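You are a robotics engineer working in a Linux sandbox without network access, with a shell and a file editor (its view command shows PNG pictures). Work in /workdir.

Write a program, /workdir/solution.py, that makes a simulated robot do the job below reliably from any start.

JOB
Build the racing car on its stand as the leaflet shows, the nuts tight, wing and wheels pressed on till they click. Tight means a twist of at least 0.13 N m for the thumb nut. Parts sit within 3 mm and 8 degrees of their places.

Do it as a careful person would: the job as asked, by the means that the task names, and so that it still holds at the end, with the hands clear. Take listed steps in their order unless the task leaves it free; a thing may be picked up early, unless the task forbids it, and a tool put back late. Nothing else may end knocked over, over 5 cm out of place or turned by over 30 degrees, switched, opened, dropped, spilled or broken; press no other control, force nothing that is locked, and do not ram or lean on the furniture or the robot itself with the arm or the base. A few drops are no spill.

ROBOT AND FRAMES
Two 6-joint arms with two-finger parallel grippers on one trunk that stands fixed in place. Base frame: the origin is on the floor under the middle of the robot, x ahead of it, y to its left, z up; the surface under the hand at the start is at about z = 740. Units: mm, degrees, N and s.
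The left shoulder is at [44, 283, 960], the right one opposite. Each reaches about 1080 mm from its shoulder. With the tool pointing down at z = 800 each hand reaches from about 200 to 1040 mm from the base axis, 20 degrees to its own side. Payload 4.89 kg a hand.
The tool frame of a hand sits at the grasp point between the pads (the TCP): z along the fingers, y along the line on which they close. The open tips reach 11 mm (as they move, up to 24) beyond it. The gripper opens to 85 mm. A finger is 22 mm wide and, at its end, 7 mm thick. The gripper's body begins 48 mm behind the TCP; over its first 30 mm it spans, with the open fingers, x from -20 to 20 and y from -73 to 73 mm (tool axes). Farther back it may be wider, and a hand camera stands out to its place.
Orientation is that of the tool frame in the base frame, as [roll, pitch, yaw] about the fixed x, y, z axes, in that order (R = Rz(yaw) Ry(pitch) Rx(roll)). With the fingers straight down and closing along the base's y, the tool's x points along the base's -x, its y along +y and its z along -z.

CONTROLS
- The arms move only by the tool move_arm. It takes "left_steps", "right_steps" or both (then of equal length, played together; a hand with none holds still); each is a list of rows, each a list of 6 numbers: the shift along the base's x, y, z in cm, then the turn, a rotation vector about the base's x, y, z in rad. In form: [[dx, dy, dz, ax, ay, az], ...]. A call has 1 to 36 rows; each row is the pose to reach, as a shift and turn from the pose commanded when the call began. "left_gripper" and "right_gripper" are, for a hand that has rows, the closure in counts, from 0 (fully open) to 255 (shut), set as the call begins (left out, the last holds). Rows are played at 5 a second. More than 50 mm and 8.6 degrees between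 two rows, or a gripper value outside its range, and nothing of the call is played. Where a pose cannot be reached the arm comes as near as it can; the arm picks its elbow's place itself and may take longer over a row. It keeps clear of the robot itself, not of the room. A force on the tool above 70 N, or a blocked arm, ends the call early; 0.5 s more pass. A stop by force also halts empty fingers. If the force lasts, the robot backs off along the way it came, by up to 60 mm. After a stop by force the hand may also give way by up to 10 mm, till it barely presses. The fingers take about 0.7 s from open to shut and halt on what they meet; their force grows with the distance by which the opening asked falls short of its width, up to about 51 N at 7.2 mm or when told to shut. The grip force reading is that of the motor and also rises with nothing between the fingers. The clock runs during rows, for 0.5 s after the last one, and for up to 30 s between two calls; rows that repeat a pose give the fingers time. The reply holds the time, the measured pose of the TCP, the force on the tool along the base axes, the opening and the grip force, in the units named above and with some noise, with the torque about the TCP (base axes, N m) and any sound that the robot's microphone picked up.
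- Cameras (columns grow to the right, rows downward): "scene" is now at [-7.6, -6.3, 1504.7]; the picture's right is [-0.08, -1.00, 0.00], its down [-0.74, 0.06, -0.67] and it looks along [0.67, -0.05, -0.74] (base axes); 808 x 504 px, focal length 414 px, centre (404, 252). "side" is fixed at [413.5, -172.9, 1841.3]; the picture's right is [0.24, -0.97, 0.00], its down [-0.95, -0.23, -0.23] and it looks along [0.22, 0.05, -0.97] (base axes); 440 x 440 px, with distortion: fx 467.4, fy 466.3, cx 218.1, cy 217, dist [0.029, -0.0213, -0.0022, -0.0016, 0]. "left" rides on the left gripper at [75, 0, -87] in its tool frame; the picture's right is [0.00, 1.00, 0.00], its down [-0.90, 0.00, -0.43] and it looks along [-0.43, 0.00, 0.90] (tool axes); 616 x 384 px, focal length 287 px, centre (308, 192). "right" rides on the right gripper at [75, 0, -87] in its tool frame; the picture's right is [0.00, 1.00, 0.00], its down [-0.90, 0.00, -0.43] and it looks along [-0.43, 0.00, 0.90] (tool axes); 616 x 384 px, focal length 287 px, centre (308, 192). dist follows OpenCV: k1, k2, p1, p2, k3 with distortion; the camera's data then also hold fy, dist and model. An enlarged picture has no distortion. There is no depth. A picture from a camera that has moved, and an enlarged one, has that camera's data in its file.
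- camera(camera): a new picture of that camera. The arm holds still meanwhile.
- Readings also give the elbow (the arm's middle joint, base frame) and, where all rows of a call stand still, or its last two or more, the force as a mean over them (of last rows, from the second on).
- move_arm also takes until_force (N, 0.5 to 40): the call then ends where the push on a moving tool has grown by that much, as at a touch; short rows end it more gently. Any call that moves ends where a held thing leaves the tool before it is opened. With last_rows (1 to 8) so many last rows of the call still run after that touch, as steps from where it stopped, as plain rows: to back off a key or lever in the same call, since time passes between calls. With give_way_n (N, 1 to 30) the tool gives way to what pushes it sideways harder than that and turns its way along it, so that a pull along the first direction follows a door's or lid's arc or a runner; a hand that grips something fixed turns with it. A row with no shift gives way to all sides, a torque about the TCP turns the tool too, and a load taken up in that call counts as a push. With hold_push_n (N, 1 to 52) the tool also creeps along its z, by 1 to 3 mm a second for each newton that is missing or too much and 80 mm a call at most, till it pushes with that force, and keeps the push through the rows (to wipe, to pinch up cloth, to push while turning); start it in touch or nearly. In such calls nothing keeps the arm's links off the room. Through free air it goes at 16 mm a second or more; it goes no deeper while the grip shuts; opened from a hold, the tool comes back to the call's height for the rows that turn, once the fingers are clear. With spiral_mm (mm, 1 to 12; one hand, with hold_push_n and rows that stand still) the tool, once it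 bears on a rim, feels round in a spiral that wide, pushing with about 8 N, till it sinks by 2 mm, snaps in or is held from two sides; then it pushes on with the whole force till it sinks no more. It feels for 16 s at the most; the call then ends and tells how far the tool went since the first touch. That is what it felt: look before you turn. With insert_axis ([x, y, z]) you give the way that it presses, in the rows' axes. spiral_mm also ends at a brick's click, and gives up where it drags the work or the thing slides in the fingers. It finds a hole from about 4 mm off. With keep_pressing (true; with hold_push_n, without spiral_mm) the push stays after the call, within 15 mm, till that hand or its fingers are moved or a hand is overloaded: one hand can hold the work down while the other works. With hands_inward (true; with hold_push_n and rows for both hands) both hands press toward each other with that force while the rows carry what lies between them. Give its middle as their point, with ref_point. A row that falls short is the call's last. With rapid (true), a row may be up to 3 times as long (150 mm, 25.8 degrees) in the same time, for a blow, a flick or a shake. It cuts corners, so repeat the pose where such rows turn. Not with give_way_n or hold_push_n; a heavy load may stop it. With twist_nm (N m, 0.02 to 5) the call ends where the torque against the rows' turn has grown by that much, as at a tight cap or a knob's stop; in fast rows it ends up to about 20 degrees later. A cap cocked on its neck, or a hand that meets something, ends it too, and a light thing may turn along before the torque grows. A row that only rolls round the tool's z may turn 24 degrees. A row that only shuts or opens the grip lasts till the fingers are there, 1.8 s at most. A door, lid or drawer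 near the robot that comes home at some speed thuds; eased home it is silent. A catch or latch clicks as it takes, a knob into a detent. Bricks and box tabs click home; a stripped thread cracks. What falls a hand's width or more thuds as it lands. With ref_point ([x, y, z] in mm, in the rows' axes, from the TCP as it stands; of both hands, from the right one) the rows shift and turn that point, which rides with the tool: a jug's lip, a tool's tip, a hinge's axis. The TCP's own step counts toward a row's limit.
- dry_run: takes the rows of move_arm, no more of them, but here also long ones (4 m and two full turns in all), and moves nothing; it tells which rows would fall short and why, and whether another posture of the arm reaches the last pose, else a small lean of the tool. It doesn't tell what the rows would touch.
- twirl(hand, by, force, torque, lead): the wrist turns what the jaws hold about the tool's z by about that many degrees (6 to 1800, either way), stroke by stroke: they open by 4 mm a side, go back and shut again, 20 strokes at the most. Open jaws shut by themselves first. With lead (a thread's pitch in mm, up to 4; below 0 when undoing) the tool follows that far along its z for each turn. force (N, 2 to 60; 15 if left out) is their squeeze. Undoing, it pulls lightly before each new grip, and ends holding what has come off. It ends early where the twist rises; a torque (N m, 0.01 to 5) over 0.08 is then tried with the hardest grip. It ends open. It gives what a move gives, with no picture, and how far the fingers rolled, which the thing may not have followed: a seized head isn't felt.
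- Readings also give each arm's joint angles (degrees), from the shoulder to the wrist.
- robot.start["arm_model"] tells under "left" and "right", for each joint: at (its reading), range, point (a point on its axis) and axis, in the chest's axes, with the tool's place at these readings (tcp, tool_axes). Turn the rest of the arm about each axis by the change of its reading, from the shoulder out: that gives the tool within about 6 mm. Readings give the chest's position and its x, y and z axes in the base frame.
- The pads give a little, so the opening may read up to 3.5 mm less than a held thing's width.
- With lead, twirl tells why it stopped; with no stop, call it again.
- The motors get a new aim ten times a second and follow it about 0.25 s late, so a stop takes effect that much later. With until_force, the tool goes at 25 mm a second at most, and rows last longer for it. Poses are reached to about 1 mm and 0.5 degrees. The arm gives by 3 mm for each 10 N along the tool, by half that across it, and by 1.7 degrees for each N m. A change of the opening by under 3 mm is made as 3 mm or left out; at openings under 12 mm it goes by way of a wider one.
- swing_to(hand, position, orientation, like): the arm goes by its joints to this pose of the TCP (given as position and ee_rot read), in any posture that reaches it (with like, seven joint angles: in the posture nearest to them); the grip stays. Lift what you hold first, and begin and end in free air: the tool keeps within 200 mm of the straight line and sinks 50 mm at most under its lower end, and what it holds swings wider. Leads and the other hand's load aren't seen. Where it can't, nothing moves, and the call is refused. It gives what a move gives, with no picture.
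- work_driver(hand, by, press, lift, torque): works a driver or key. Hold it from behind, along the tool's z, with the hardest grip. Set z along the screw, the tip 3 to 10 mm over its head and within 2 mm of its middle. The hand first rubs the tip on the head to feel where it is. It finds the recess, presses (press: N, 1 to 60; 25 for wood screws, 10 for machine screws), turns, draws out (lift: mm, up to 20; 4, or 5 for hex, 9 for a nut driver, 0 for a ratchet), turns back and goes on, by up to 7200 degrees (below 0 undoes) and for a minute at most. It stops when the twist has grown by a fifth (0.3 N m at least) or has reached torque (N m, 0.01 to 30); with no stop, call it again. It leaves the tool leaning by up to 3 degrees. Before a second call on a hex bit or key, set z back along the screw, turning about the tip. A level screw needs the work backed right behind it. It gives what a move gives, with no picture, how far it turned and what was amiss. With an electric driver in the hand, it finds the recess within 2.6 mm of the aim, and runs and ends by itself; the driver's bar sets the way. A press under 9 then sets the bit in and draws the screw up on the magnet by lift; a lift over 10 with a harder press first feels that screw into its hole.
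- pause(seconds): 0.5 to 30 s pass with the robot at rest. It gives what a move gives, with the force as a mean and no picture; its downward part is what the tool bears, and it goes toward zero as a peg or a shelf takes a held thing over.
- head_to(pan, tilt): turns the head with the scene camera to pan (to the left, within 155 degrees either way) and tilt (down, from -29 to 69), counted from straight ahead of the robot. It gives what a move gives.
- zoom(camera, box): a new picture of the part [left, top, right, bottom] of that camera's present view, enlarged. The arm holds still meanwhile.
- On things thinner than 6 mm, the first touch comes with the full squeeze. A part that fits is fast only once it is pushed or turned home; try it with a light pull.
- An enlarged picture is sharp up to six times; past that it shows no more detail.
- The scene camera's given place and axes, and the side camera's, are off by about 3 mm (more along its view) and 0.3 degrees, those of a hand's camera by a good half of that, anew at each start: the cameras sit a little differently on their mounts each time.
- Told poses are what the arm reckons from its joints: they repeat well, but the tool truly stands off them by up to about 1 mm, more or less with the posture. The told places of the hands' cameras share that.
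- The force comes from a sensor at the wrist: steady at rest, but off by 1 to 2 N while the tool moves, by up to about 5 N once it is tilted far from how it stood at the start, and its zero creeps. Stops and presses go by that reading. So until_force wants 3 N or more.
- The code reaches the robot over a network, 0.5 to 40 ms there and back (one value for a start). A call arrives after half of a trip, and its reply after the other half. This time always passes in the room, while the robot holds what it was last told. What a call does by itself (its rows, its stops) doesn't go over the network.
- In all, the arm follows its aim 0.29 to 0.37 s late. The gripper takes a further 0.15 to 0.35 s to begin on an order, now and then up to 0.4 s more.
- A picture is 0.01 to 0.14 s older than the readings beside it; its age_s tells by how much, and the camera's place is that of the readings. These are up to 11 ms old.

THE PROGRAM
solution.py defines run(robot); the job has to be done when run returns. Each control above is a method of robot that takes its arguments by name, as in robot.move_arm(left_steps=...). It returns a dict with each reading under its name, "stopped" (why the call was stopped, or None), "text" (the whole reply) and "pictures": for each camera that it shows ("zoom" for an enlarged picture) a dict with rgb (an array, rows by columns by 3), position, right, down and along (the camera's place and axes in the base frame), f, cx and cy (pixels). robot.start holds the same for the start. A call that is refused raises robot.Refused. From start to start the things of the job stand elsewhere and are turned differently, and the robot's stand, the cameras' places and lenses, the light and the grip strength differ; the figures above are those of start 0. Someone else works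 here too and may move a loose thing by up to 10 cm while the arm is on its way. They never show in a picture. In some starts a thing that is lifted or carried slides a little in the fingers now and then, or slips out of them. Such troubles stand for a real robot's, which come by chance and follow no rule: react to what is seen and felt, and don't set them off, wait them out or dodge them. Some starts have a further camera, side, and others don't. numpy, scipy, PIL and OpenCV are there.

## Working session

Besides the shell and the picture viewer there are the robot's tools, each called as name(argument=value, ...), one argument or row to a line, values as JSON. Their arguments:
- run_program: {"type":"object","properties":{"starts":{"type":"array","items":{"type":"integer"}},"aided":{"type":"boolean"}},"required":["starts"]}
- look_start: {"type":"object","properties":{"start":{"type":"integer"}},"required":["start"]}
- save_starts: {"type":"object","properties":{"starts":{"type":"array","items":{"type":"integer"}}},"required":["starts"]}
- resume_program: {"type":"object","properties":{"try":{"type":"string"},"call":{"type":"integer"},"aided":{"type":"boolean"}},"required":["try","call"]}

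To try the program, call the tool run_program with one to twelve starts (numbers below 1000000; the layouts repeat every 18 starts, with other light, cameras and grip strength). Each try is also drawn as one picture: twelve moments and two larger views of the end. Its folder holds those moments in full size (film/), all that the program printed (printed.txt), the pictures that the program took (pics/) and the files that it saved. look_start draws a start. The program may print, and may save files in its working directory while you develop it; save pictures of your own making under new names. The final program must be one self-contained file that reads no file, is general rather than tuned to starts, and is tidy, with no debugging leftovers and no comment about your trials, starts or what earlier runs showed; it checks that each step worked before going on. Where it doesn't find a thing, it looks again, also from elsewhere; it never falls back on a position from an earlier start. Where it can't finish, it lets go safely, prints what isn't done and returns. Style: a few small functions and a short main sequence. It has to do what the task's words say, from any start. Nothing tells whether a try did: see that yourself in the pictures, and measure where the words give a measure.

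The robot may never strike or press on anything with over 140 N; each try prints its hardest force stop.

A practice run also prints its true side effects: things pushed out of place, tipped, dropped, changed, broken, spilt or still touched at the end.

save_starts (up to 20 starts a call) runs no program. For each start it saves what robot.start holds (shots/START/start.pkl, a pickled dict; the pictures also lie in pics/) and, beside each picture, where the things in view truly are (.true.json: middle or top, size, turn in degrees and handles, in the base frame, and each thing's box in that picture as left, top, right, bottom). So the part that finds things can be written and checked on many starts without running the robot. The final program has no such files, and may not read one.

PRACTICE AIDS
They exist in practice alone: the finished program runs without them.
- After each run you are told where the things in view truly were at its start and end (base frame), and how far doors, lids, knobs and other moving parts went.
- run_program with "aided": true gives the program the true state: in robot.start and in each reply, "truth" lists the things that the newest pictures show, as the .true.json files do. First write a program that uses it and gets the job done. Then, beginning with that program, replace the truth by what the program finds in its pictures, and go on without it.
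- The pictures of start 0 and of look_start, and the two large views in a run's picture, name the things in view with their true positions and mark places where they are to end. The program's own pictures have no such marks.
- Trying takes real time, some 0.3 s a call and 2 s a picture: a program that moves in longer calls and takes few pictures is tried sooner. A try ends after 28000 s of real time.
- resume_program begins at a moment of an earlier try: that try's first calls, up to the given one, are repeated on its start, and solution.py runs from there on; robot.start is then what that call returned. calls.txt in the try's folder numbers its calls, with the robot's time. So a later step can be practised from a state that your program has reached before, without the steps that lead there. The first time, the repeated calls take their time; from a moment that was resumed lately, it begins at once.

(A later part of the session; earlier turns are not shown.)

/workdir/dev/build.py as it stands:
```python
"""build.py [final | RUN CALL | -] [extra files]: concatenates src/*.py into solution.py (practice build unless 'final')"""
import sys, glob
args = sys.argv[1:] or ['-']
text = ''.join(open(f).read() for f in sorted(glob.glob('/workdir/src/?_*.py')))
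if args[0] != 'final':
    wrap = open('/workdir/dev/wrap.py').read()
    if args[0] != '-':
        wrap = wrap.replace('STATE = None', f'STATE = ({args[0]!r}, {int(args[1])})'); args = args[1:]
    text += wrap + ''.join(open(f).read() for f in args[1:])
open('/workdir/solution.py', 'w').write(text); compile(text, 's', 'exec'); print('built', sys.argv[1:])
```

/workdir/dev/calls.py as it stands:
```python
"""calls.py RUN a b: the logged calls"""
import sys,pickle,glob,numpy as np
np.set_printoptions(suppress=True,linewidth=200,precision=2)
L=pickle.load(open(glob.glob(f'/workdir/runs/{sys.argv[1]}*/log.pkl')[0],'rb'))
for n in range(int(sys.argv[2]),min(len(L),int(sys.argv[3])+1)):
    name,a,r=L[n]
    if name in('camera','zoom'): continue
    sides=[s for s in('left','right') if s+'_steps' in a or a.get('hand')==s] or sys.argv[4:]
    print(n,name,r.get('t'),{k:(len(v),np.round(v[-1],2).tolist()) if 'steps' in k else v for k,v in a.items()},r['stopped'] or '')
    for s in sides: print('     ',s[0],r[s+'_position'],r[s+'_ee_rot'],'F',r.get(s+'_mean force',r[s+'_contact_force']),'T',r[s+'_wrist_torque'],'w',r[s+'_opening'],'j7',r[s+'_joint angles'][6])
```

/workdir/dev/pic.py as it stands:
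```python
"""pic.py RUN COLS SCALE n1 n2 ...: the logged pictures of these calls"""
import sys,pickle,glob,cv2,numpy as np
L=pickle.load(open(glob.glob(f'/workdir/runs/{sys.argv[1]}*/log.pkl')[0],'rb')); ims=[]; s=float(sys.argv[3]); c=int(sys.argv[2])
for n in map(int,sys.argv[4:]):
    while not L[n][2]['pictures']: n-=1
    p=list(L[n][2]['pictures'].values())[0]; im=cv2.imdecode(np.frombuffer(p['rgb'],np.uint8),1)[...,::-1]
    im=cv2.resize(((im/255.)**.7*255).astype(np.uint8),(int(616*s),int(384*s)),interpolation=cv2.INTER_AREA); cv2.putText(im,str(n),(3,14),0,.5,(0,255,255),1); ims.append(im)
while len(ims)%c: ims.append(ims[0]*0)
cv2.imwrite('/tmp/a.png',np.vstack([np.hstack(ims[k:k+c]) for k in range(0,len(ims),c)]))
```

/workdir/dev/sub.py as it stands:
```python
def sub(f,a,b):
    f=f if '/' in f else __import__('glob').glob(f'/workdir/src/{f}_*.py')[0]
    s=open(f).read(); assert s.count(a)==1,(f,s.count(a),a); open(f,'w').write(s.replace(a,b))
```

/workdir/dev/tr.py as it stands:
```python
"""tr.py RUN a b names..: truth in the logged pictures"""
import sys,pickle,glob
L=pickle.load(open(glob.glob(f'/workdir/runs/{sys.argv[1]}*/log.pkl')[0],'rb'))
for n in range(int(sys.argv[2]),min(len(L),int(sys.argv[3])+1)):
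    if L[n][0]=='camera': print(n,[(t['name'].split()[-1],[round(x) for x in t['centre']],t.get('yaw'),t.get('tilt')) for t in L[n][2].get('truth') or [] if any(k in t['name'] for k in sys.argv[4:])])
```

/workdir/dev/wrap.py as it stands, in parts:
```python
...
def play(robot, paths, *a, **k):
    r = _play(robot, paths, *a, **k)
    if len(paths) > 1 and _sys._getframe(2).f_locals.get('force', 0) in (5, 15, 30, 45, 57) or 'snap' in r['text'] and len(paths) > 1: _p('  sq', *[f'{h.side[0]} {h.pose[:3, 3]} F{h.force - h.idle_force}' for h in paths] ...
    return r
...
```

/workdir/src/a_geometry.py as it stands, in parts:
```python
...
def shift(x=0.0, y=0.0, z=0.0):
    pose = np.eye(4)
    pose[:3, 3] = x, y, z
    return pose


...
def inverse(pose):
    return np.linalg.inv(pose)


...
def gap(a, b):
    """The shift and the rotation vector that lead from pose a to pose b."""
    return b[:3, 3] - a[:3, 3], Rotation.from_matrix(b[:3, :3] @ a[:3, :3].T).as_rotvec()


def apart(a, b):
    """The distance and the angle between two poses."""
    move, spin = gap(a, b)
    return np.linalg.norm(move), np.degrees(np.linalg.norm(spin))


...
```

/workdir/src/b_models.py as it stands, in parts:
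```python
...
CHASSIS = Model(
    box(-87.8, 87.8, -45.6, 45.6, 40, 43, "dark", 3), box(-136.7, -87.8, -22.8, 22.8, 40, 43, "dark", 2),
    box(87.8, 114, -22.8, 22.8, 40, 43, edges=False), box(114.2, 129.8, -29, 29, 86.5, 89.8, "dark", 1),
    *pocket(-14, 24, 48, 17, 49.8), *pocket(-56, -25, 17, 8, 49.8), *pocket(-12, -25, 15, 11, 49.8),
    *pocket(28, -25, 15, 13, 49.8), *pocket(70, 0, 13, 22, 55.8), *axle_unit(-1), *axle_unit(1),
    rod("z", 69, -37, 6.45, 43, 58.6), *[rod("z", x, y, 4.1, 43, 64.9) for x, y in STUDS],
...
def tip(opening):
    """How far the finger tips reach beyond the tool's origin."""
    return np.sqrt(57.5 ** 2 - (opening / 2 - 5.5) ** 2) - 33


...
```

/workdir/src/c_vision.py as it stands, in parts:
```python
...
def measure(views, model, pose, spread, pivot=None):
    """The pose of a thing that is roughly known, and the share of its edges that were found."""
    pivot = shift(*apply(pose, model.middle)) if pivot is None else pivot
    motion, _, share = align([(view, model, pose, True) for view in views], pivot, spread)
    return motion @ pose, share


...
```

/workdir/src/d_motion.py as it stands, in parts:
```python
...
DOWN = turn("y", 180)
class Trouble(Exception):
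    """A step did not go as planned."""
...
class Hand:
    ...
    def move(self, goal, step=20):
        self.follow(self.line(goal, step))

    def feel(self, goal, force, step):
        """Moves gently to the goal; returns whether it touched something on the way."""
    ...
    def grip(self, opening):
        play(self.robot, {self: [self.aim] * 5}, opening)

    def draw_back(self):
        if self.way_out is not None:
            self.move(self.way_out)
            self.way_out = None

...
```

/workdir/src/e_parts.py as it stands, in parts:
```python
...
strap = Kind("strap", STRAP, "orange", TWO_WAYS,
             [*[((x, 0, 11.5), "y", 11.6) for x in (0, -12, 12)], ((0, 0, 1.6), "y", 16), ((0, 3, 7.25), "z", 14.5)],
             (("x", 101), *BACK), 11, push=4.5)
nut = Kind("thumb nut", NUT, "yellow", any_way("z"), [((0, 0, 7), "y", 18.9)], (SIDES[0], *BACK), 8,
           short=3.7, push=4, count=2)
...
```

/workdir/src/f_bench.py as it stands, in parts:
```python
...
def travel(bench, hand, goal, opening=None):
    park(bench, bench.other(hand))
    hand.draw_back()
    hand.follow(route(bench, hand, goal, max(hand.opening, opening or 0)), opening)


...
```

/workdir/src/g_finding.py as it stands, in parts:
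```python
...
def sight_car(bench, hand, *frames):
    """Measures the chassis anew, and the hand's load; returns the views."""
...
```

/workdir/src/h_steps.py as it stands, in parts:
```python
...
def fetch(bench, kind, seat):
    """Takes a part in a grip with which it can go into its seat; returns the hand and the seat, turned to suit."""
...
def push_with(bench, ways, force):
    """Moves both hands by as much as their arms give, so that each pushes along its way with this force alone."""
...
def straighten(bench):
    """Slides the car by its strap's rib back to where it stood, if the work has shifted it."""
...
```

```bash
cd /workdir && grep -v 'spot\|confirm.*True\|  hold\|last look.*True\|picked' runs/022_start9/log.txt | head -70; cd dev; python3 calls.py 022 392 425 | cut -c1-230
```

```text
[355 0s] plan bumper seat ('right', 0, 0, array([ -0. , -43.5,   9.5]), array([587.,  10., 784.,  -0.])) 0.6s
[367 876s]   car right [-2.91 -0.59 -0.33  0.02  0.03  0.02] 0.68
[372 884s]   left 16.25 [-0.06  0.27  0.  ]
[377 888s]   car right [ 2.71 -0.18 -0.2  -0.    0.02  0.14] 0.58
[377 888s] SEAT bumper True 3 0.78 [ 0.3  0.3 -0.2 -0.1 -0.1 -0.7] true-est [-0.5  0.5 -0.5] yaw 89.0 tilt 0
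[377 888s] STATE 11
[377 888s] plan wheel seat ('right', 0, 0, array([-0., -7., -9.]), array([821., -58., 796.,   0.])) 0.6s
[388 906s]   car right [ 2.19 -0.18 -0.51 -0.    0.03  0.5 ] 0.58
[390 912s]   left 3.36 [ 0.05  0.   -0.23]
[394 922s]   feel True goal-pose [-0.68 -0.39 -0.25] F [ 0.5  1.5 -0.1]
[397 926s]   sq r [820.9 -67.3 807.1] F[-0.03 -3.85 -0.27] l [820.1  98.1 812. ] F[-0.39  3.67 -0.18]
[401 932s]   sq r [821.1 -67.  807.1] F[-0.26 -9.92  0.18] l [820.2  97.7 810.8] F[-1.46 10.97  1.07]
[406 938s]   sq r [821.9 -65.8 807.6] F[  0.07 -24.1    0.39] l [820.5  97.4 811. ] F[ 0.03 24.3   0.  ]
[407 939s]    ! move_arm ['heard: snap']
[407 939s]   sq r [822.2 -65.  807.6] F[ -0.9  -26.15   0.96] l [820.4  97.4 810.9] F[-0.7  27.39  1.85]
[420 954s]   car right [ 3.27 -0.49 -0.1   0.02  0.06 -1.05] 0.58
[420 954s] SEAT wheel True 3 0.60 [-0.2 -1.  -2.4  2.3 -3.4 -0.2] true-est [-0.8 -0.9 -1.2] yaw 133.0 tilt 92
[420 954s] STATE 12
[420 954s] plan wheel seat ('left', 0, 0, array([-0., -7., -9.]), array([822.,  75., 796., 179.])) 0.5s
[432 976s]   car left [ 2.68 -1.59  0.54  0.03  0.08 -1.18] 0.53
[437 982s]   left 15.09 [-0.98  0.    1.68]
[441 985s]   car left [ 3.13 -1.35  0.44  0.03  0.1  -1.72] 0.49
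[450 994s]   car left [ 3.46 -1.24  0.46  0.03  0.12 -2.13] 0.52
[455 1000s]   left 16.56 [-0.19  0.   -0.36]
[459 1002s]   car left [ 4.11 -0.81  0.38  0.04  0.13 -2.91] 0.52
[462 1007s]   left 14.57 [-1.41  0.    1.43]
[466 1009s]   car left [ 4.49 -0.62  0.3   0.04  0.15 -3.73] 0.49
[468 1013s]   left 12.82 [-2.72  0.    1.98]
[472 1016s]   car left [ 6.41 -0.79  0.57  0.05  0.12 -4.28] 0.38
[477 1024s]   left 3.37 [-3.4   0.    2.03]
[479 1031s]   feel True goal-pose [  0.04  -0.62 -27.61] F [ 2.6 -0.4  2.5]
[479 1031s] TROUBLE Setback: the right hand met something beside the car. ['fit', 'press_home', 'brace']
[488 1049s]   feel True goal-pose [ 0.23 -0.48 -1.34] F [ 0.8  0.5 -0.4]
[494 1061s] plan wheel seat ('left', 0, 0, array([-0., -7., -9.]), array([829.,  68., 797., 176.])) 0.5s
[506 1083s] TROUBLE Setback: the car is not where it should be. ['fit', 'insert', 'sight_car']
[513 1097s]   feel True goal-pose [-0.07 -0.47 -1.53] F [ 0.6  0.1 -0.1]
[519 1109s] plan wheel seat ('left', 0, 0, array([-0., -7., -9.]), array([829.,  68., 797., 176.])) 0.5s
[531 1135s] TROUBLE Setback: the car is not where it should be. ['fit', 'insert', 'sight_car']
[538 1148s]   feel True goal-pose [ 0.11 -0.53 -1.52] F [ 0.4  0.9 -0.4]
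[543 1155s] plan wheel seat ('left', 0, 0, array([-0., -7., -9.]), array([829.,  68., 797., 176.])) 0.5s
[554 1180s] TROUBLE Setback: the car is not where it should be. ['fit', 'insert', 'sight_car']
[561 1193s]   feel True goal-pose [ 0.2  -0.02 -1.05] F [ 0.   0.3 -0.8]
[566 1200s] plan wheel seat ('left', 0, 0, array([-0., -7., -9.]), array([829.,  68., 797., 176.])) 0.5s
[577 1220s] TROUBLE Setback: the car is not where it should be. ['fit', 'insert', 'sight_car']
[584 1233s]   feel False goal-pose [ 0.1  -0.11 -1.23] F [-0.2  0.5  1.8]
[589 1239s] plan wheel seat ('left', 0, 0, array([-0., -7., -9.]), array([829.,  68., 797., 176.])) 0.5s
[600 1260s] TROUBLE Setback: the car is not where it should be. ['fit', 'insert', 'sight_car']
[607 1272s]   feel False goal-pose [-0.09  0.25 -1.39] F [-0.2  1.6  1.6]
[612 1279s] plan wheel seat ('left', 0, 0, array([-0., -7., -9.]), array([829.,  68., 797., 176.])) 0.5s
[623 1300s] TROUBLE Setback: the car is not where it should be. ['fit', 'insert', 'sight_car']
[630 1312s]   feel False goal-pose [-0.07 -0.21 -1.36] F [-0.4  1.   1.3]
[635 1319s] plan wheel seat ('left', 0, 0, array([-0., -7.,  9.]), array([829.,  68., 797.,  -4.])) 0.5s
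[646 1339s] TROUBLE Setback: the car is not where it should be. ['fit', 'insert', 'sight_car']
[646 1339s] TROUBLE Stopped because the car is not where it should be. Not done: wheel, wheel, wheel. ['persist']
[653 1352s]   feel False goal-pose [-0.23 -0.38 -1.09] F [-0.8  0.6  1.5]
[656 1360s] END real 752 cpu 20
392 move_arm 919.0 {'until_force': 5, 'left_steps': (13, [0.0, 0.0, -5.0, 0.0, 0.0, 0.0])} 
      l [819.8, 102.6, 811.6] [-179.9, 14.7, 90.7] F [0.1, 0.3, -0.4] T [-0.04, 0.02, 0.05] w 0.0 j7 -80.1
393 pause 920.0 {'seconds': 0.5} 
394 move_arm 922.4 {'until_force': 3, 'left_steps': (6, [0.0, -0.55, 0.0, 0.0, 0.0, 0.0])} stopped in row 6 (left hand): the force on the tool changed by as much as was asked; the commanded pose now lies on the row's line, as far 
      l [820.1, 98.1, 811.9] [180.0, 14.7, 90.7] F [0.5, 1.5, -0.1] T [-0.05, 0.02, 0.03] w 0.0 j7 -79.7
395 move_arm 923.7 {'right_steps': (3, [0.0, 0.05, 0.01, 0.0, 0.0, 0.0]), 'left_steps': (3, [0.01, -0.04, -0.01, 0.0, 0.0, 0.0])} 
      l [820.1, 98.1, 811.9] [-179.9, 14.7, 90.7] F [0.15, 1.42, -0.27] T [-0.09, -0.01, 0.03] w 0.0 j7 -79.7
      r [820.9, -67.5, 807.2] [-179.9, -1.0, -89.7] F [0.26, -1.97, -0.36] T [0.12, 0.08, -0.03] w 56.1 j7 -74.3
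396 move_arm 925.0 {'right_steps': (3, [-0.0, 0.03, -0.01, 0.0, 0.0, 0.0]), 'left_steps': (3, [0.0, -0.05, -0.02, 0.0, 0.0, 0.0])} 
      l [820.1, 98.1, 812.0] [-179.9, 14.6, 90.7] F [-0.5, 3.8, -0.21] T [-0.11, 0.04, 0.01] w 0.0 j7 -79.7
      r [820.9, -67.3, 807.1] [-179.9, -1.1, -89.8] F [0.32, -3.68, -0.22] T [0.1, 0.05, -0.08] w 56.1 j7 -74.2
397 move_arm 926.3 {'right_steps': (3, [-0.0, 0.02, -0.01, 0.0, 0.0, 0.0]), 'left_steps': (3, [-0.01, -0.02, -0.01, 0.0, 0.0, 0.0])} 
      l [820.1, 98.1, 812.0] [-179.9, 14.6, 90.7] F [-0.44, 3.91, -0.2] T [-0.1, 0.08, 0.01] w 0.0 j7 -79.7
      r [820.9, -67.3, 807.1] [-179.9, -1.1, -89.8] F [0.47, -3.93, -0.26] T [0.1, 0.07, -0.07] w 56.1 j7 -74.2
398 move_arm 927.6 {'right_steps': (3, [-0.0, 0.03, -0.01, 0.0, 0.0, 0.0]), 'left_steps': (3, [-0.01, -0.04, -0.01, 0.0, 0.0, 0.0])} 
      l [820.1, 97.9, 811.1] [-179.9, 14.5, 90.7] F [0.11, 5.12, -0.32] T [-0.09, 0.12, 0.01] w 0.0 j7 -79.6
      r [820.8, -67.3, 807.1] [-179.9, -1.1, -89.8] F [0.49, -4.14, -0.19] T [0.13, 0.07, -0.08] w 56.1 j7 -74.2
399 move_arm 929.0 {'right_steps': (3, [-0.0, 0.07, -0.0, 0.0, 0.0, 0.0]), 'left_steps': (3, [0.0, -0.07, -0.02, 0.0, 0.0, 0.0])} 
      l [820.0, 97.9, 811.1] [-179.9, 14.5, 90.7] F [-0.16, 6.39, -0.53] T [-0.05, 0.04, 0.03] w 0.0 j7 -79.6
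      r [820.9, -67.1, 807.1] [-179.9, -1.1, -89.9] F [0.49, -6.47, 0.0] T [0.09, 0.06, -0.12] w 56.1 j7 -74.1
400 move_arm 930.3 {'right_steps': (3, [-0.0, 0.08, 0.0, 0.0, 0.0, 0.0]), 'left_steps': (3, [-0.0, -0.1, -0.04, 0.0, 0.0, 0.0])} 
      l [819.9, 97.9, 811.1] [180.0, 14.4, 90.8] F [1.11, 8.71, -0.53] T [-0.1, 0.02, 0.05] w 0.0 j7 -79.5
      r [821.0, -67.0, 807.1] [-179.9, -1.1, -89.9] F [0.34, -7.13, 0.12] T [0.11, 0.08, -0.12] w 56.1 j7 -74.1
401 move_arm 931.6 {'right_steps': (3, [-0.0, 0.12, 0.01, 0.0, 0.0, 0.0]), 'left_steps': (3, [0.02, -0.11, -0.04, 0.0, 0.0, 0.0])} 
      l [820.2, 97.7, 810.8] [-179.9, 14.3, 90.7] F [-1.51, 11.21, 1.05] T [-0.07, 0.07, 0.0] w 0.0 j7 -79.5
      r [821.1, -67.0, 807.1] [-179.9, -1.2, -90.0] F [0.24, -10.0, 0.19] T [0.1, 0.07, -0.14] w 56.1 j7 -74.0
402 move_arm 932.9 {'right_steps': (3, [-0.01, 0.12, 0.01, 0.0, 0.0, 0.0]), 'left_steps': (3, [-0.02, -0.11, 0.0, 0.0, 0.0, 0.0])} 
      l [820.1, 97.8, 810.8] [-179.9, 14.1, 90.8] F [-0.65, 14.2, 1.46] T [-0.01, 0.05, 0.02] w 0.0 j7 -79.4
      r [821.8, -66.6, 807.2] [-179.9, -1.2, -90.1] F [0.68, -13.51, 0.19] T [0.13, 0.06, -0.16] w 56.1 j7 -73.9
403 move_arm 934.2 {'right_steps': (3, [0.0, 0.11, 0.01, 0.0, 0.0, 0.0]), 'left_steps': (3, [-0.01, -0.11, 0.02, 0.0, 0.0, 0.0])} 
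      l [820.1, 97.7, 810.8] [-179.9, 14.0, 90.8] F [-0.47, 15.89, -0.1] T [0.02, 0.06, 0.02] w 0.0 j7 -79.3
      r [821.6, -66.6, 807.2] [-179.9, -1.2, -90.2] F [1.52, -14.37, 0.34] T [0.13, 0.09, -0.18] w 56.1 j7 -73.8
404 move_arm 935.5 {'right_steps': (3, [0.01, 0.15, 0.01, 0.0, 0.0, 0.0]), 'left_steps': (3, [-0.0, -0.13, -0.03, 0.0, 0.0, 0.0])} 
      l [820.2, 97.7, 810.8] [-179.9, 13.9, 90.8] F [-1.18, 18.65, 1.72] T [0.03, 0.05, 0.02] w 0.0 j7 -79.3
      r [821.8, -66.0, 807.5] [-179.9, -1.4, -90.0] F [-0.28, -18.38, 0.26] T [0.04, 0.12, -0.08] w 56.1 j7 -73.8
405 move_arm 936.8 {'right_steps': (3, [-0.01, 0.13, 0.01, 0.0, 0.0, 0.0]), 'left_steps': (3, [-0.01, -0.13, 0.02, 0.0, 0.0, 0.0])} 
      l [820.6, 97.4, 810.9] [-179.9, 13.7, 90.9] F [-2.05, 22.61, 2.05] T [0.16, 0.08, 0.0] w 0.0 j7 -79.2
      r [821.7, -66.0, 807.6] [-179.9, -1.6, -90.0] F [0.63, -22.1, 0.22] T [-0.01, 0.06, -0.05] w 56.1 j7 -73.8
406 move_arm 938.1 {'right_steps': (3, [-0.0, 0.12, 0.01, 0.0, 0.0, 0.0]), 'left_steps': (3, [-0.03, -0.11, 0.03, 0.0, 0.0, 0.0])} 
      l [820.5, 97.4, 811.0] [-179.9, 13.5, 91.0] F [-0.02, 24.54, -0.02] T [0.18, 0.05, 0.03] w 0.0 j7 -79.0
      r [821.9, -65.8, 807.6] [-179.9, -1.7, -89.9] F [0.57, -24.18, 0.4] T [-0.07, 0.12, -0.01] w 56.1 j7 -73.8
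407 move_arm 939.4 {'right_steps': (3, [-0.0, 0.13, 0.01, 0.0, 0.0, 0.0]), 'left_steps': (3, [0.0, -0.14, -0.03, 0.0, 0.0, 0.0])} 
      l [820.4, 97.4, 810.9] [-179.9, 13.5, 91.0] F [-0.75, 27.63, 1.83] T [0.29, 0.08, 0.02] w 0.0 j7 -79.0
      r [822.2, -65.0, 807.6] [-179.9, -1.7, -90.0] F [-0.4, -26.23, 0.97] T [-0.05, 0.07, -0.04] w 56.1 j7 -73.7
408 move_arm 940.7 {'right_steps': (3, [-0.02, 0.1, 0.03, 0.0, 0.0, 0.0]), 'left_steps': (3, [-0.01, -0.08, 0.03, 0.0, 0.0, 0.0])} 
      l [820.7, 97.3, 810.9] [-179.9, 13.3, 91.1] F [-0.69, 29.72, 0.38] T [0.38, 0.06, 0.02] w 0.0 j7 -78.9
      r [822.4, -65.1, 807.7] [-179.9, -1.8, -90.0] F [-0.56, -28.67, 0.06] T [-0.1, 0.05, -0.03] w 56.1 j7 -73.6
409 move_arm 942.0 {'right_steps': (3, [-0.02, -0.08, -0.0, 0.0, 0.0, 0.0]), 'left_steps': (3, [-0.01, 0.1, 0.04, 0.0, 0.0, 0.0])} 
      l [820.5, 97.4, 810.9] [180.0, 13.4, 91.1] F [2.31, 27.97, -0.23] T [0.27, 0.07, 0.05] w 0.0 j7 -78.8
      r [822.4, -64.9, 807.5] [-179.9, -1.8, -90.0] F [-0.51, -27.15, 0.58] T [-0.11, 0.1, -0.02] w 56.1 j7 -73.7
410 move_arm 943.4 {'right_steps': (3, [-0.02, -0.21, 0.01, 0.0, 0.0, 0.0]), 'left_steps': (3, [0.04, 0.23, 0.05, 0.0, 0.0, 0.0])} 
      l [820.4, 97.3, 810.8] [-179.9, 13.7, 91.0] F [0.4, 22.78, -0.04] T [0.18, 0.08, 0.02] w 0.0 j7 -79.0
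      r [821.8, -65.2, 807.5] [-179.9, -1.7, -90.2] F [2.14, -22.48, -1.4] T [-0.11, 0.11, -0.18] w 56.1 j7 -73.5
411 move_arm 944.6 {'right_steps': (3, [0.02, -0.29, -0.05, 0.0, 0.0, 0.0]), 'left_steps': (3, [0.01, 0.31, 0.07, 0.0, 0.0, 0.0])} 
      l [820.2, 97.6, 810.7] [-179.9, 13.9, 90.9] F [-0.05, 16.47, -0.51] T [0.02, 0.03, 0.03] w 0.0 j7 -79.3
      r [821.7, -65.1, 807.4] [-179.9, -1.5, -90.3] F [1.68, -14.24, -0.24] T [-0.11, 0.09, -0.24] w 56.1 j7 -73.5
412 move_arm 946.0 {'right_steps': (3, [0.02, -0.21, -0.01, 0.0, 0.0, 0.0]), 'left_steps': (3, [-0.0, 0.26, 0.05, 0.0, 0.0, 0.0])} 
      l [819.6, 98.1, 811.1] [-179.9, 14.2, 90.8] F [0.15, 10.15, -1.62] T [0.01, 0.03, 0.04] w 0.0 j7 -79.5
      r [821.5, -65.0, 807.7] [-179.9, -1.2, -90.2] F [2.27, -8.59, -0.13] T [0.01, 0.11, -0.25] w 56.1 j7 -73.6
413 move_arm 947.1 {'left_steps': (2, [0.0, 0.0, 0.0, 0.0, 0.0, 0.0])} 
      l [819.6, 98.1, 811.1] [-179.9, 14.2, 90.8] F [0.05, 9.93, -1.64] T [0.07, 0.06, 0.03] w 0.0 j7 -79.5
414 move_arm 949.0 {'right_steps': (5, [0.0, 0.0, 0.0, 0.0, 0.0, 0.0]), 'right_gripper': 77} 
      r [820.4, -63.6, 807.9] [-179.8, -1.0, -89.9] F [0.87, -5.22, 0.71] T [0.27, 0.09, -0.13] w 59.7 j7 -73.9
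415 move_arm 950.5 {'right_steps': (4, [0.0, 0.0, 5.5, 0.0, 0.0, 0.0])} 
      r [820.9, -63.0, 862.9] [-179.9, -1.2, -89.7] F [0.8, -0.2, -0.5] T [0.02, 0.1, -0.04] w 59.7 j7 -74.0
416 move_arm 952.0 {'left_steps': (4, [0.02, 0.25, 4.92, 0.0, 0.0, 0.0])} 
      l [819.2, 97.6, 861.9] [-179.9, 14.7, 90.7] F [0.6, 1.3, -0.5] T [-0.2, 0.08, -0.01] w 0.0 j7 -79.7
417 move_arm 953.1 {'left_steps': (2, [0.02, 0.56, -0.02, -0.01, -0.0, -0.0])} 
      l [819.9, 103.0, 861.9] [-180.0, 15.2, 90.2] F [0.2, 0.6, -0.4] T [-0.1, -0.01, 0.02] w 0.0 j7 -80.7
418 pause 954.1 {'seconds': 0.5} 
421 move_arm 959.0 {'right_steps': (17, [-42.06, -45.73, 23.73, 0.01, -0.02, -1.57])} 
      r [399.6, -519.7, 1099.8] [-179.8, 0.1, -179.9] F [-0.01, -0.57, -0.1] T [-0.03, 0.09, -0.01] w 59.7 j7 -38.6
422 move_arm 961.5 {'left_steps': (9, [-23.24, 16.59, -1.96, 0.26, -0.0, -0.04]), 'left_gripper': 65} 
      l [587.4, 268.4, 841.7] [-180.0, 0.0, 87.9] F [-0.07, 1.26, -0.61] T [-0.04, 0.11, 0.0] w 63.3 j7 -90.3
423 pause 962.6 {'seconds': 0.5} 
425 move_arm 963.8 {'left_steps': (2, [0.01, -0.03, -0.0, -0.0, 0.0, 0.03])} 
      l [587.5, 268.5, 841.7] [180.0, 0.0, 89.4] F [0.2, 0.1, -0.5] T [0.01, 0.05, 0.01] w 63.3 j7 -88.7
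```

View /workdir/start0/pics/000_scene.png

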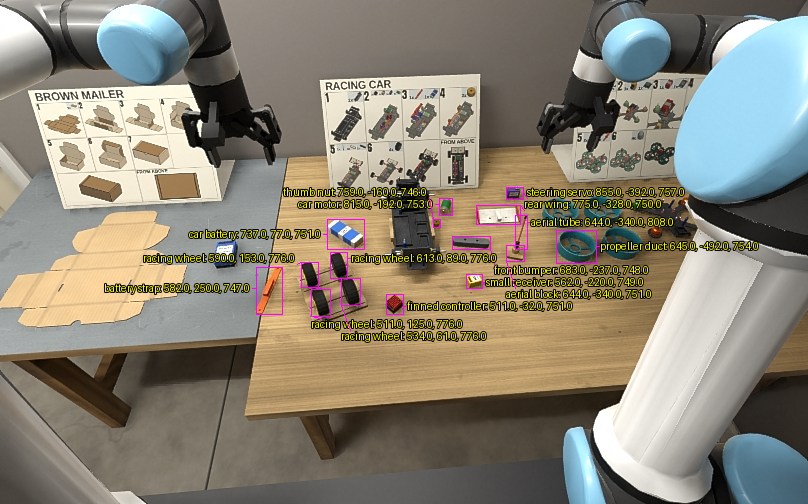

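```bash
cd /workdir/dev && cat > /tmp/ed.py <<'EOF'
from sub import sub
sub('h', '''    for share in (1, 0.7, 0.4, 0.1, 0):
        push_with(bench, ways, share * force * (not strayed))
    helper.aim = shift(*-6 * ways[helper]) @ helper.aim
    play(bench.robot, {helper: [helper.aim] * 2})
''', '''    for share in (1, 0.5, *[0] * 8):
        push_with(bench, ways, share * force * (not strayed))
        if all(np.linalg.norm(each.force - each.idle_force) < 2.2 for each in ways):
            break
    helper.move(shift(*-5 * ways[helper]) @ helper.aim, 3)
''')
sub('h', '''def straighten(bench):
    """Slides the car by its strap's rib back to where it stood, if the work has shifted it."""
    hand, hold = bench.hands[1], shift(-14, 24, 71 + tip(11.6)) @ DOWN
    for _ in range(4):
        travel(bench, hand, shift(z=60) @ bench.car.pose @ hold, 22)
        sight_car(bench, hand, None)
        back = shift(*(bench.stand - bench.car.pose)[:2, 3])
        if np.linalg.norm(back[:3, 3]) < 1.2:
            return
        hand.way_out = hand.aim
        if not hand.feel(bench.car.pose @ hold, 5, 4):
            hand.grip(0)
            hand.move(back @ hand.aim, 1)
            bench.car.pose, hand.way_out = back @ bench.car.pose, back @ hand.way_out
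            hand.grip(22)
        hand.draw_back()
''', '''def straighten(bench):
    """Sets the car back by its strap's rib to where it stood, if the work has shifted it."""
    hand, hold = bench.hands[1], shift(-14, 24, 71 + tip(11.6)) @ DOWN
    for _ in range(5):
        travel(bench, hand, shift(z=60) @ bench.car.pose @ hold, 22)
        sight_car(bench, hand, None)
        if not bench.misplaced(1.2, 1.2):
            return
        hand.way_out = hand.aim
        if not hand.feel(bench.car.pose @ hold, 5, 4):
            hand.grip(0)
            lift = shift(z=4 * bench.misplaced(np.inf, 1.2))
            hand.move(lift @ hand.aim, 1)
            hand.move(lift @ bench.stand @ hold, 1)
            hand.move(bench.stand @ hold, 1)
            bench.car.pose, hand.way_out = bench.stand, shift(z=60) @ hand.aim
            hand.grip(22)
        hand.draw_back()
    raise Trouble("the car does not sit straight on its stand")
''')
sub('h', '''    if not bench.occupied(seat):
        hand, seat = fetch(bench, kind, seat)
''', '''    if not bench.occupied(seat):
        if bench.strapped() and bench.misplaced(12, 1.6):
            straighten(bench)
        hand, seat = fetch(bench, kind, seat)
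''')
sub('h', '''        hand.idle_force = hand.force
        aside = centre''', '''        if bench.strapped() and bench.misplaced(25, 2.5):
            raise Trouble("the car stands askew")
        hand.idle_force = hand.force
        aside = centre''')
sub('h', '''    (x, y, z), spin = gap(bench.stand, bench.car.pose)
    if abs(x) < 5 and np.hypot(y, z) < 2 and np.degrees(np.linalg.norm(spin)) < 1.5:
        return
''', '''    if not bench.misplaced(5, 1.5):
        return
''')
sub('f', '''    def occupied(self, seat):''', '''    def misplaced(self, slack, angle):
        """Whether the car has slid along its stand by more than the slack, or has left its bed between the cheeks."""
        along, *across = (inverse(self.stand) @ self.car.pose)[:3, 3]
        return abs(along) > slack or np.linalg.norm(across) > 2 or apart(self.stand, self.car.pose)[1] > angle

    def strapped(self):
        """Whether the car can be lifted by its strap."""
        return [kind for kind, _ in self.fitted].count(nut) == nut.count

    def occupied(self, seat):''')
sub('g', '''        if share < 0.25:
            raise Trouble("the car is not where it should be")
        bench.car.pose = pose
''', '''        tilted, better = measure(views, CHASSIS, pose, (1, 1, 1.5, 2, 2, 0.7))
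        if better > share + 0.02 and apart(tilted, pose)[1] > 0.9:
            pose, share = tilted, better
        if share < 0.25:
            raise Trouble("the car is not where it should be")
        bench.car.pose = pose
''')
EOF
python3 /tmp/ed.py 2>&1 || (PYTHONPATH=. python3 /tmp/ed.py); cd /workdir && python3 dev/build.py 022_start9 377
```

```text
Traceback (most recent call last):
  File "/tmp/ed.py", line 1, in <module>
    from sub import sub
ModuleNotFoundError: No module named 'sub'
built ['022_start9', '377']
```

resume_program(
  try="022_start9",
  call=377,
  aided=true,
)

```text
start 9: the program ran to its end; ended at 1192 s after 195 calls; force stops 0; side effects: none; picture: runs/023_start9/film.png
truly, at the start (base frame, mm): car battery middle [634.0, 350.0, 751.0], turned -84.0 degrees; finned controller middle [666.0, -203.0, 751.0], turned 9.0 degrees; small receiver middle [722.0, -176.0, 749.0], turned -61.0 degrees; steering servo middle [559.0, -96.0, 757.0], turned 177.0 degrees; car motor middle [570.0, -3.0, 753.0], turned -84.0 degrees; battery strap middle [775.0, 267.0, 747.0], turned -154.0 degrees; front bumper middle [577.0, -286.0, 748.0], turned -22.0 degrees; aerial tube middle [699.0, -279.0, 808.0], turned -77.0 degrees; racing wheel middle [586.0, 262.0, 776.0], turned -1.0 degrees; racing wheel middle [586.0, 194.0, 776.0], turned 180.0 degrees; racing wheel middle [670.0, 261.0, 776.0], turned -1.0 degrees; racing wheel middle [670.0, 193.0, 776.0], turned 180.0 degrees; thumb nut middle [649.0, -76.0, 746.0], turned -154.0 degrees; thumb nut middle [845.0, -260.0, 746.0], turned -74.0 degrees; rear wing middle [767.0, -83.0, 750.0], turned -24.0 degrees; wheel board middle [627.0, 228.0, 746.0],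 turned -91.0 degrees
truly, at the end (base frame, mm): car battery middle [704.0, 34.0, 794.0], turned -89.0 degrees; finned controller middle [747.0, -15.0, 794.0], turned 91.0 degrees; small receiver middle [707.0, -15.0, 792.0], turned -89.0 degrees; steering servo middle [660.0, -16.0, 800.0], turned -89.0 degrees; car motor middle [788.0, 11.0, 798.0], turned -90.0 degrees; battery strap middle [703.0, 34.0, 812.0], turned -89.0 degrees; front bumper middle [594.0, 1.0, 794.0], turned 91.0 degrees; aerial tube middle [788.0, -26.0, 843.0], turned -59.0 degrees; racing wheel middle [818.0, 80.0, 796.0], turned 1.0 degrees; racing wheel middle [619.0, -60.0, 796.0], turned -179.0 degrees; racing wheel middle [618.0, 78.0, 796.0], turned 1.0 degrees; racing wheel middle [819.0, -58.0, 796.0], turned -179.0 degrees; thumb nut middle [645.0, 33.0, 815.0], turned -82.0 degrees; thumb nut middle [763.0, 35.0, 815.0], turned -58.0 degrees; rear wing middle [848.0, 12.0, 840.0], turned -89.0 degrees; brown mailer right front ear middle [548.0, 649.0, 741.0], turned to -0.0 degrees (shut 90.0, open 0.0)
truly, parts that move: brown mailer right front ear turns from 90 (shut) to 0 (open) degrees: -0 at the start, -0 to -0 on the way, -0 at the end
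The car is built.
```

```bash
cd /workdir && grep -v 'spot\|confirm.*True\|  hold\|last look.*True\|picked' runs/023_start9/log.txt | cut -c1-200
```

```text
[377 0s] plan wheel seat ('right', 0, 0, array([-0., -7., -9.]), array([821., -58., 796.,   0.])) 0.6s
[388 906s]   car right [ 2.51 -0.09 -0.51 -0.    0.03  0.38] 0.61
[393 915s]   left 3.82 [-0.18  0.    0.33]
[397 926s]   feel False goal-pose [-0.28 -0.41 -0.46] F [ 1.1  2.7 -0.1]
[400 929s]   sq r [820.7 -68.2 807.9] F[ 0.37 -4.03 -0.17] l [820.5  97.4 811.9] F[0.56 3.58 0.47]
[404 935s]   sq r [821.1 -68.  807.7] F[  0.01 -11.43   0.39] l [820.9  97.2 812. ] F[-0.74 10.47  0.82]
[409 941s]   sq r [821.8 -67.3 807.9] F[  0.26 -24.26   0.56] l [821.8  96.6 812.2] F[ 0.26 24.49  0.93]
[410 942s]    ! move_arm ['heard: snap']
[410 942s]   sq r [821.7 -66.8 807.9] F[ -0.81 -26.57   0.97] l [821.9  96.5 812.2] F[ 0.16 27.06  0.73]
[427 964s]   car right [ 2.89 -0.49 -0.48  0.01 -0.01  0.83] 0.66
[427 964s] SEAT wheel True 3 0.58 [-0.1 -0.7 -1.   0.5 -1.6 -0.1] true-est [-0.5 -0.2 -0. ] yaw -179.0 tilt 90
[427 964s] STATE 12
[427 964s] plan wheel seat ('left', 0, 0, array([-0., -7., -9.]), array([ 820.,   78.,  796., -179.])) 0.4s
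[439 985s]   car left [ 2.32  0.07 -0.59  0.03 -0.01  0.79] 0.61
[442 991s]   left 3.41 [-0.62  0.   -0.05]
[446 1002s]   feel True goal-pose [-0.55  1.12 -0.3 ] F [ 2.2 -1.2  1. ]
[449 1006s]   sq l [819.8  87.5 807. ] F[-0.91  3.15  0.15] r [821.8 -86.8 811.9] F[-0.92 -3.66  1.26]
[453 1011s]   sq l [819.6  87.3 807.5] F[-0.42 10.85  0.26] r [821.7 -86.4 812. ] F[ -1.59 -10.43   1.49]
[457 1016s]    ! move_arm ['heard: snap']
[457 1016s]   sq l [819.8  85.9 807.3] F[-2.   20.66  1.86] r [822.1 -86.  812.4] F[ -0.25 -21.97   1.38]
[472 1034s]   car left [ 1.56  0.59 -0.24  0.03  0.03  0.85] 0.56
[472 1034s] SEAT wheel True 3 0.50 [ 0.1 -0.6 -1.3 -0.1  1.6  0.2] true-est [-0.5  1.  -0.2] yaw 1.0 tilt 90
[472 1034s] STATE 13
[472 1034s] plan wheel seat ('right', 0, 0, array([ 0.,  0., -9.]), array([620., -58., 796.,   1.])) 0.2s
[484 1057s]   car right [ 2.04 -0.46 -0.31  0.02  0.01  0.72] 0.62
[489 1066s]   left 3.56 [-0.38  0.   -0.31]
[493 1076s]   feel True goal-pose [ 0.22 -0.57  0.35] F [ 1.   1.7 -1.2]
[496 1080s]   sq r [620.7 -62.9 807.9] F[-0.21 -3.79 -0.4 ] l [618.7  96.2 811.6] F[0.03 3.65 0.06]
[500 1085s]   sq r [620.8 -62.7 807.6] F[ -0.34 -10.19   0.12] l [618.9  95.9 811.1] F[-0.78  9.83  0.42]
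[505 1092s]   sq r [620.4 -61.7 807.9] F[  1.42 -24.79  -0.71] l [619.   95.6 811.4] F[-0.38 25.26  1.04]
[507 1094s]    ! move_arm ['heard: snap']
[507 1094s]   sq r [620.6 -61.  808.1] F[ -0.78 -30.64   0.4 ] l [618.9  95.4 811.3] F[-1.45 32.87  1.45]
[521 1111s]   car right [ 1.38 -0.44 -0.48  0.03  0.01  0.92] 0.63
[521 1111s] SEAT wheel True 3 0.56 [-0.3 -0.7 -1.   0.5 -2.7 -0.2] true-est [-1.2 -0.5  0. ] yaw -179.0 tilt 90
[521 1111s] STATE 14
[521 1111s] plan wheel seat ('left', 0, 0, array([ 0.,  0., -9.]), array([ 618.,   75.,  796., -179.])) 0.2s
[533 1130s]   car left [ 1.03 -0.03 -0.69  0.04 -0.    1.13] 0.48
[538 1139s]   left 3.89 [0.09 0.   0.04]
[542 1149s]   feel False goal-pose [-0.13  0.34  0.05] F [ 2. -2.  1.]
[545 1152s]   sq l [617.7  78.4 806.7] F[ 0.12  3.3  -0.69] r [620.6 -88.9 811.4] F[-0.13 -4.01 -0.21]
[549 1158s]   sq l [618.   78.  806.7] F[-0.26  8.93  0.02] r [620.7 -88.8 811.5] F[-0.46 -9.69  0.01]
[553 1163s]    ! move_arm ['heard: snap']
[553 1163s]   sq l [618.1  76.6 806.5] F[-0.92 21.76  0.32] r [621.1 -88.4 811.8] F[ -0.49 -22.79   0.2 ]
[567 1179s]   car left [ 1.26  0.21 -0.35  0.05 -0.03  0.73] 0.53
[567 1179s] SEAT wheel True 3 0.48 [ 0.2 -0.6 -1.6 -0.2  1.4 -0.1] true-est [-0.3  1.7 -0.1] yaw 1.0 tilt 90
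[567 1179s] STATE 15
[571 1188s]   car right [ 1.17 -0.03 -0.27  0.03 -0.01  0.71] 0.56
[572 1192s] END real 650 cpu 7
```

View /workdir/runs/023_start9/film.png

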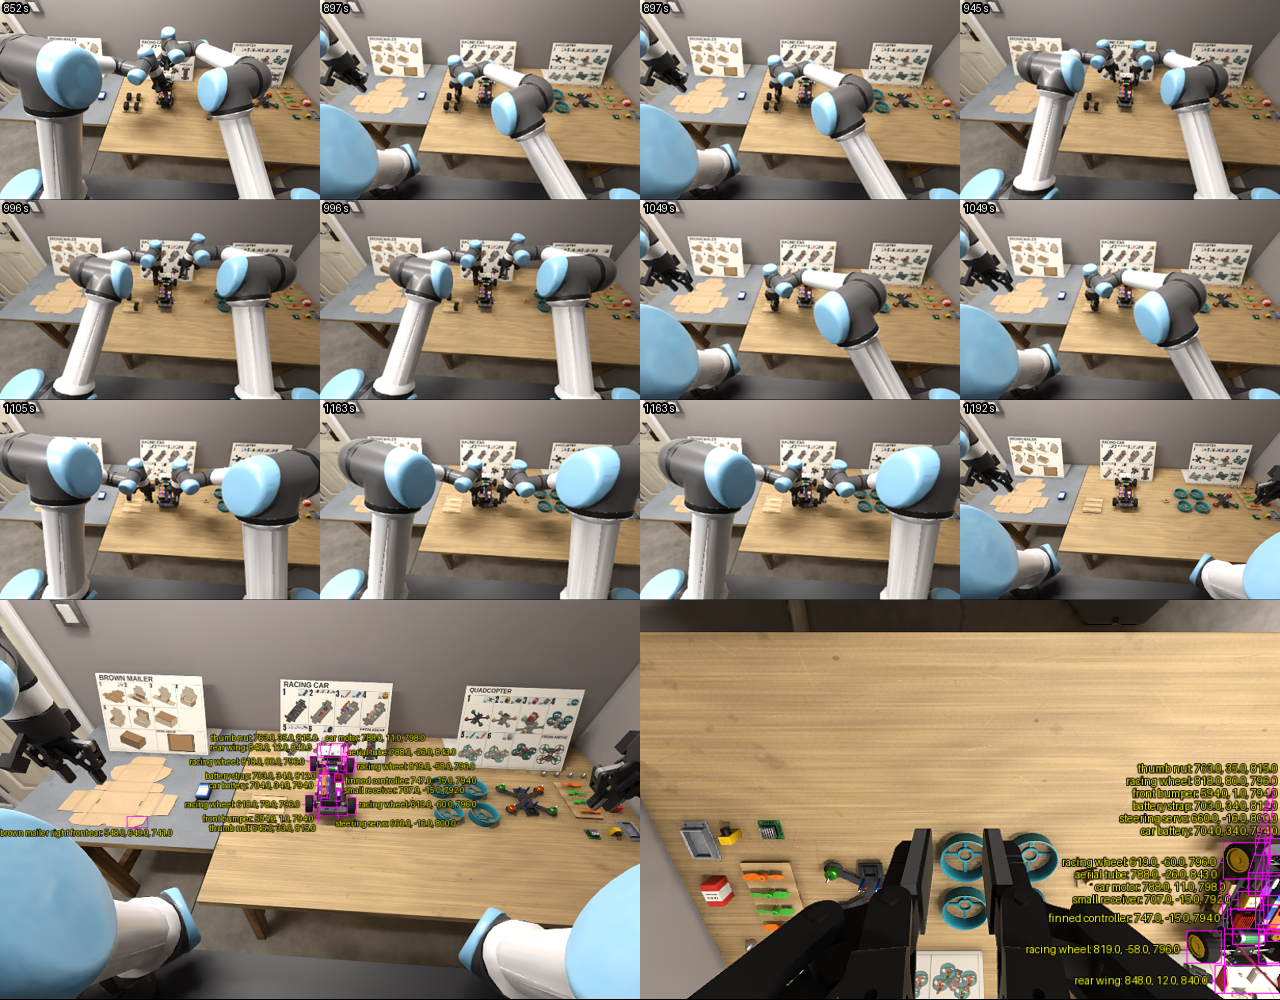

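```bash
cd /workdir/dev && python3 tr.py 023 378 575 bumper chassis; python3 tr.py 022 360 390 bumper chassis;  python3 pic.py 023 2 1 387 426 483 520 532 566 571
```

```text
387 [('bumper', [592, 10, 791], 89.0, 0), ('chassis', [716, 10, 810], -90.0, 0)]
426 [('bumper', [592, 8, 791], 90.0, 0), ('chassis', [716, 10, 810], -89.0, 0)]
438 [('bumper', [592, 8, 791], 90.0, 0), ('chassis', [716, 10, 810], -89.0, 0)]
471 [('bumper', [591, 8, 791], 90.0, 0), ('chassis', [715, 10, 810], -89.0, 0)]
483 [('bumper', [591, 8, 791], 90.0, 0), ('chassis', [715, 10, 810], -89.0, 0)]
520 [('bumper', [594, 1, 794], 91.0, 0), ('chassis', [715, 10, 810], -89.0, 0)]
532 [('bumper', [594, 1, 794], 91.0, 0), ('chassis', [715, 10, 810], -89.0, 0)]
566 [('bumper', [594, 1, 794], 91.0, 0), ('chassis', [715, 10, 810], -89.0, 0)]
571 [('bumper', [594, 1, 794], 91.0, 0), ('chassis', [715, 10, 810], -89.0, 0)]
366 [('bumper', [587, 10, 827], 89.0, 0), ('chassis', [711, 10, 810], -90.0, 0)]
376 [('bumper', [592, 10, 791], 89.0, 0), ('chassis', [716, 10, 810], -90.0, 0)]
387 [('bumper', [592, 10, 791], 89.0, 0), ('chassis', [716, 10, 810], -90.0, 0)]
```

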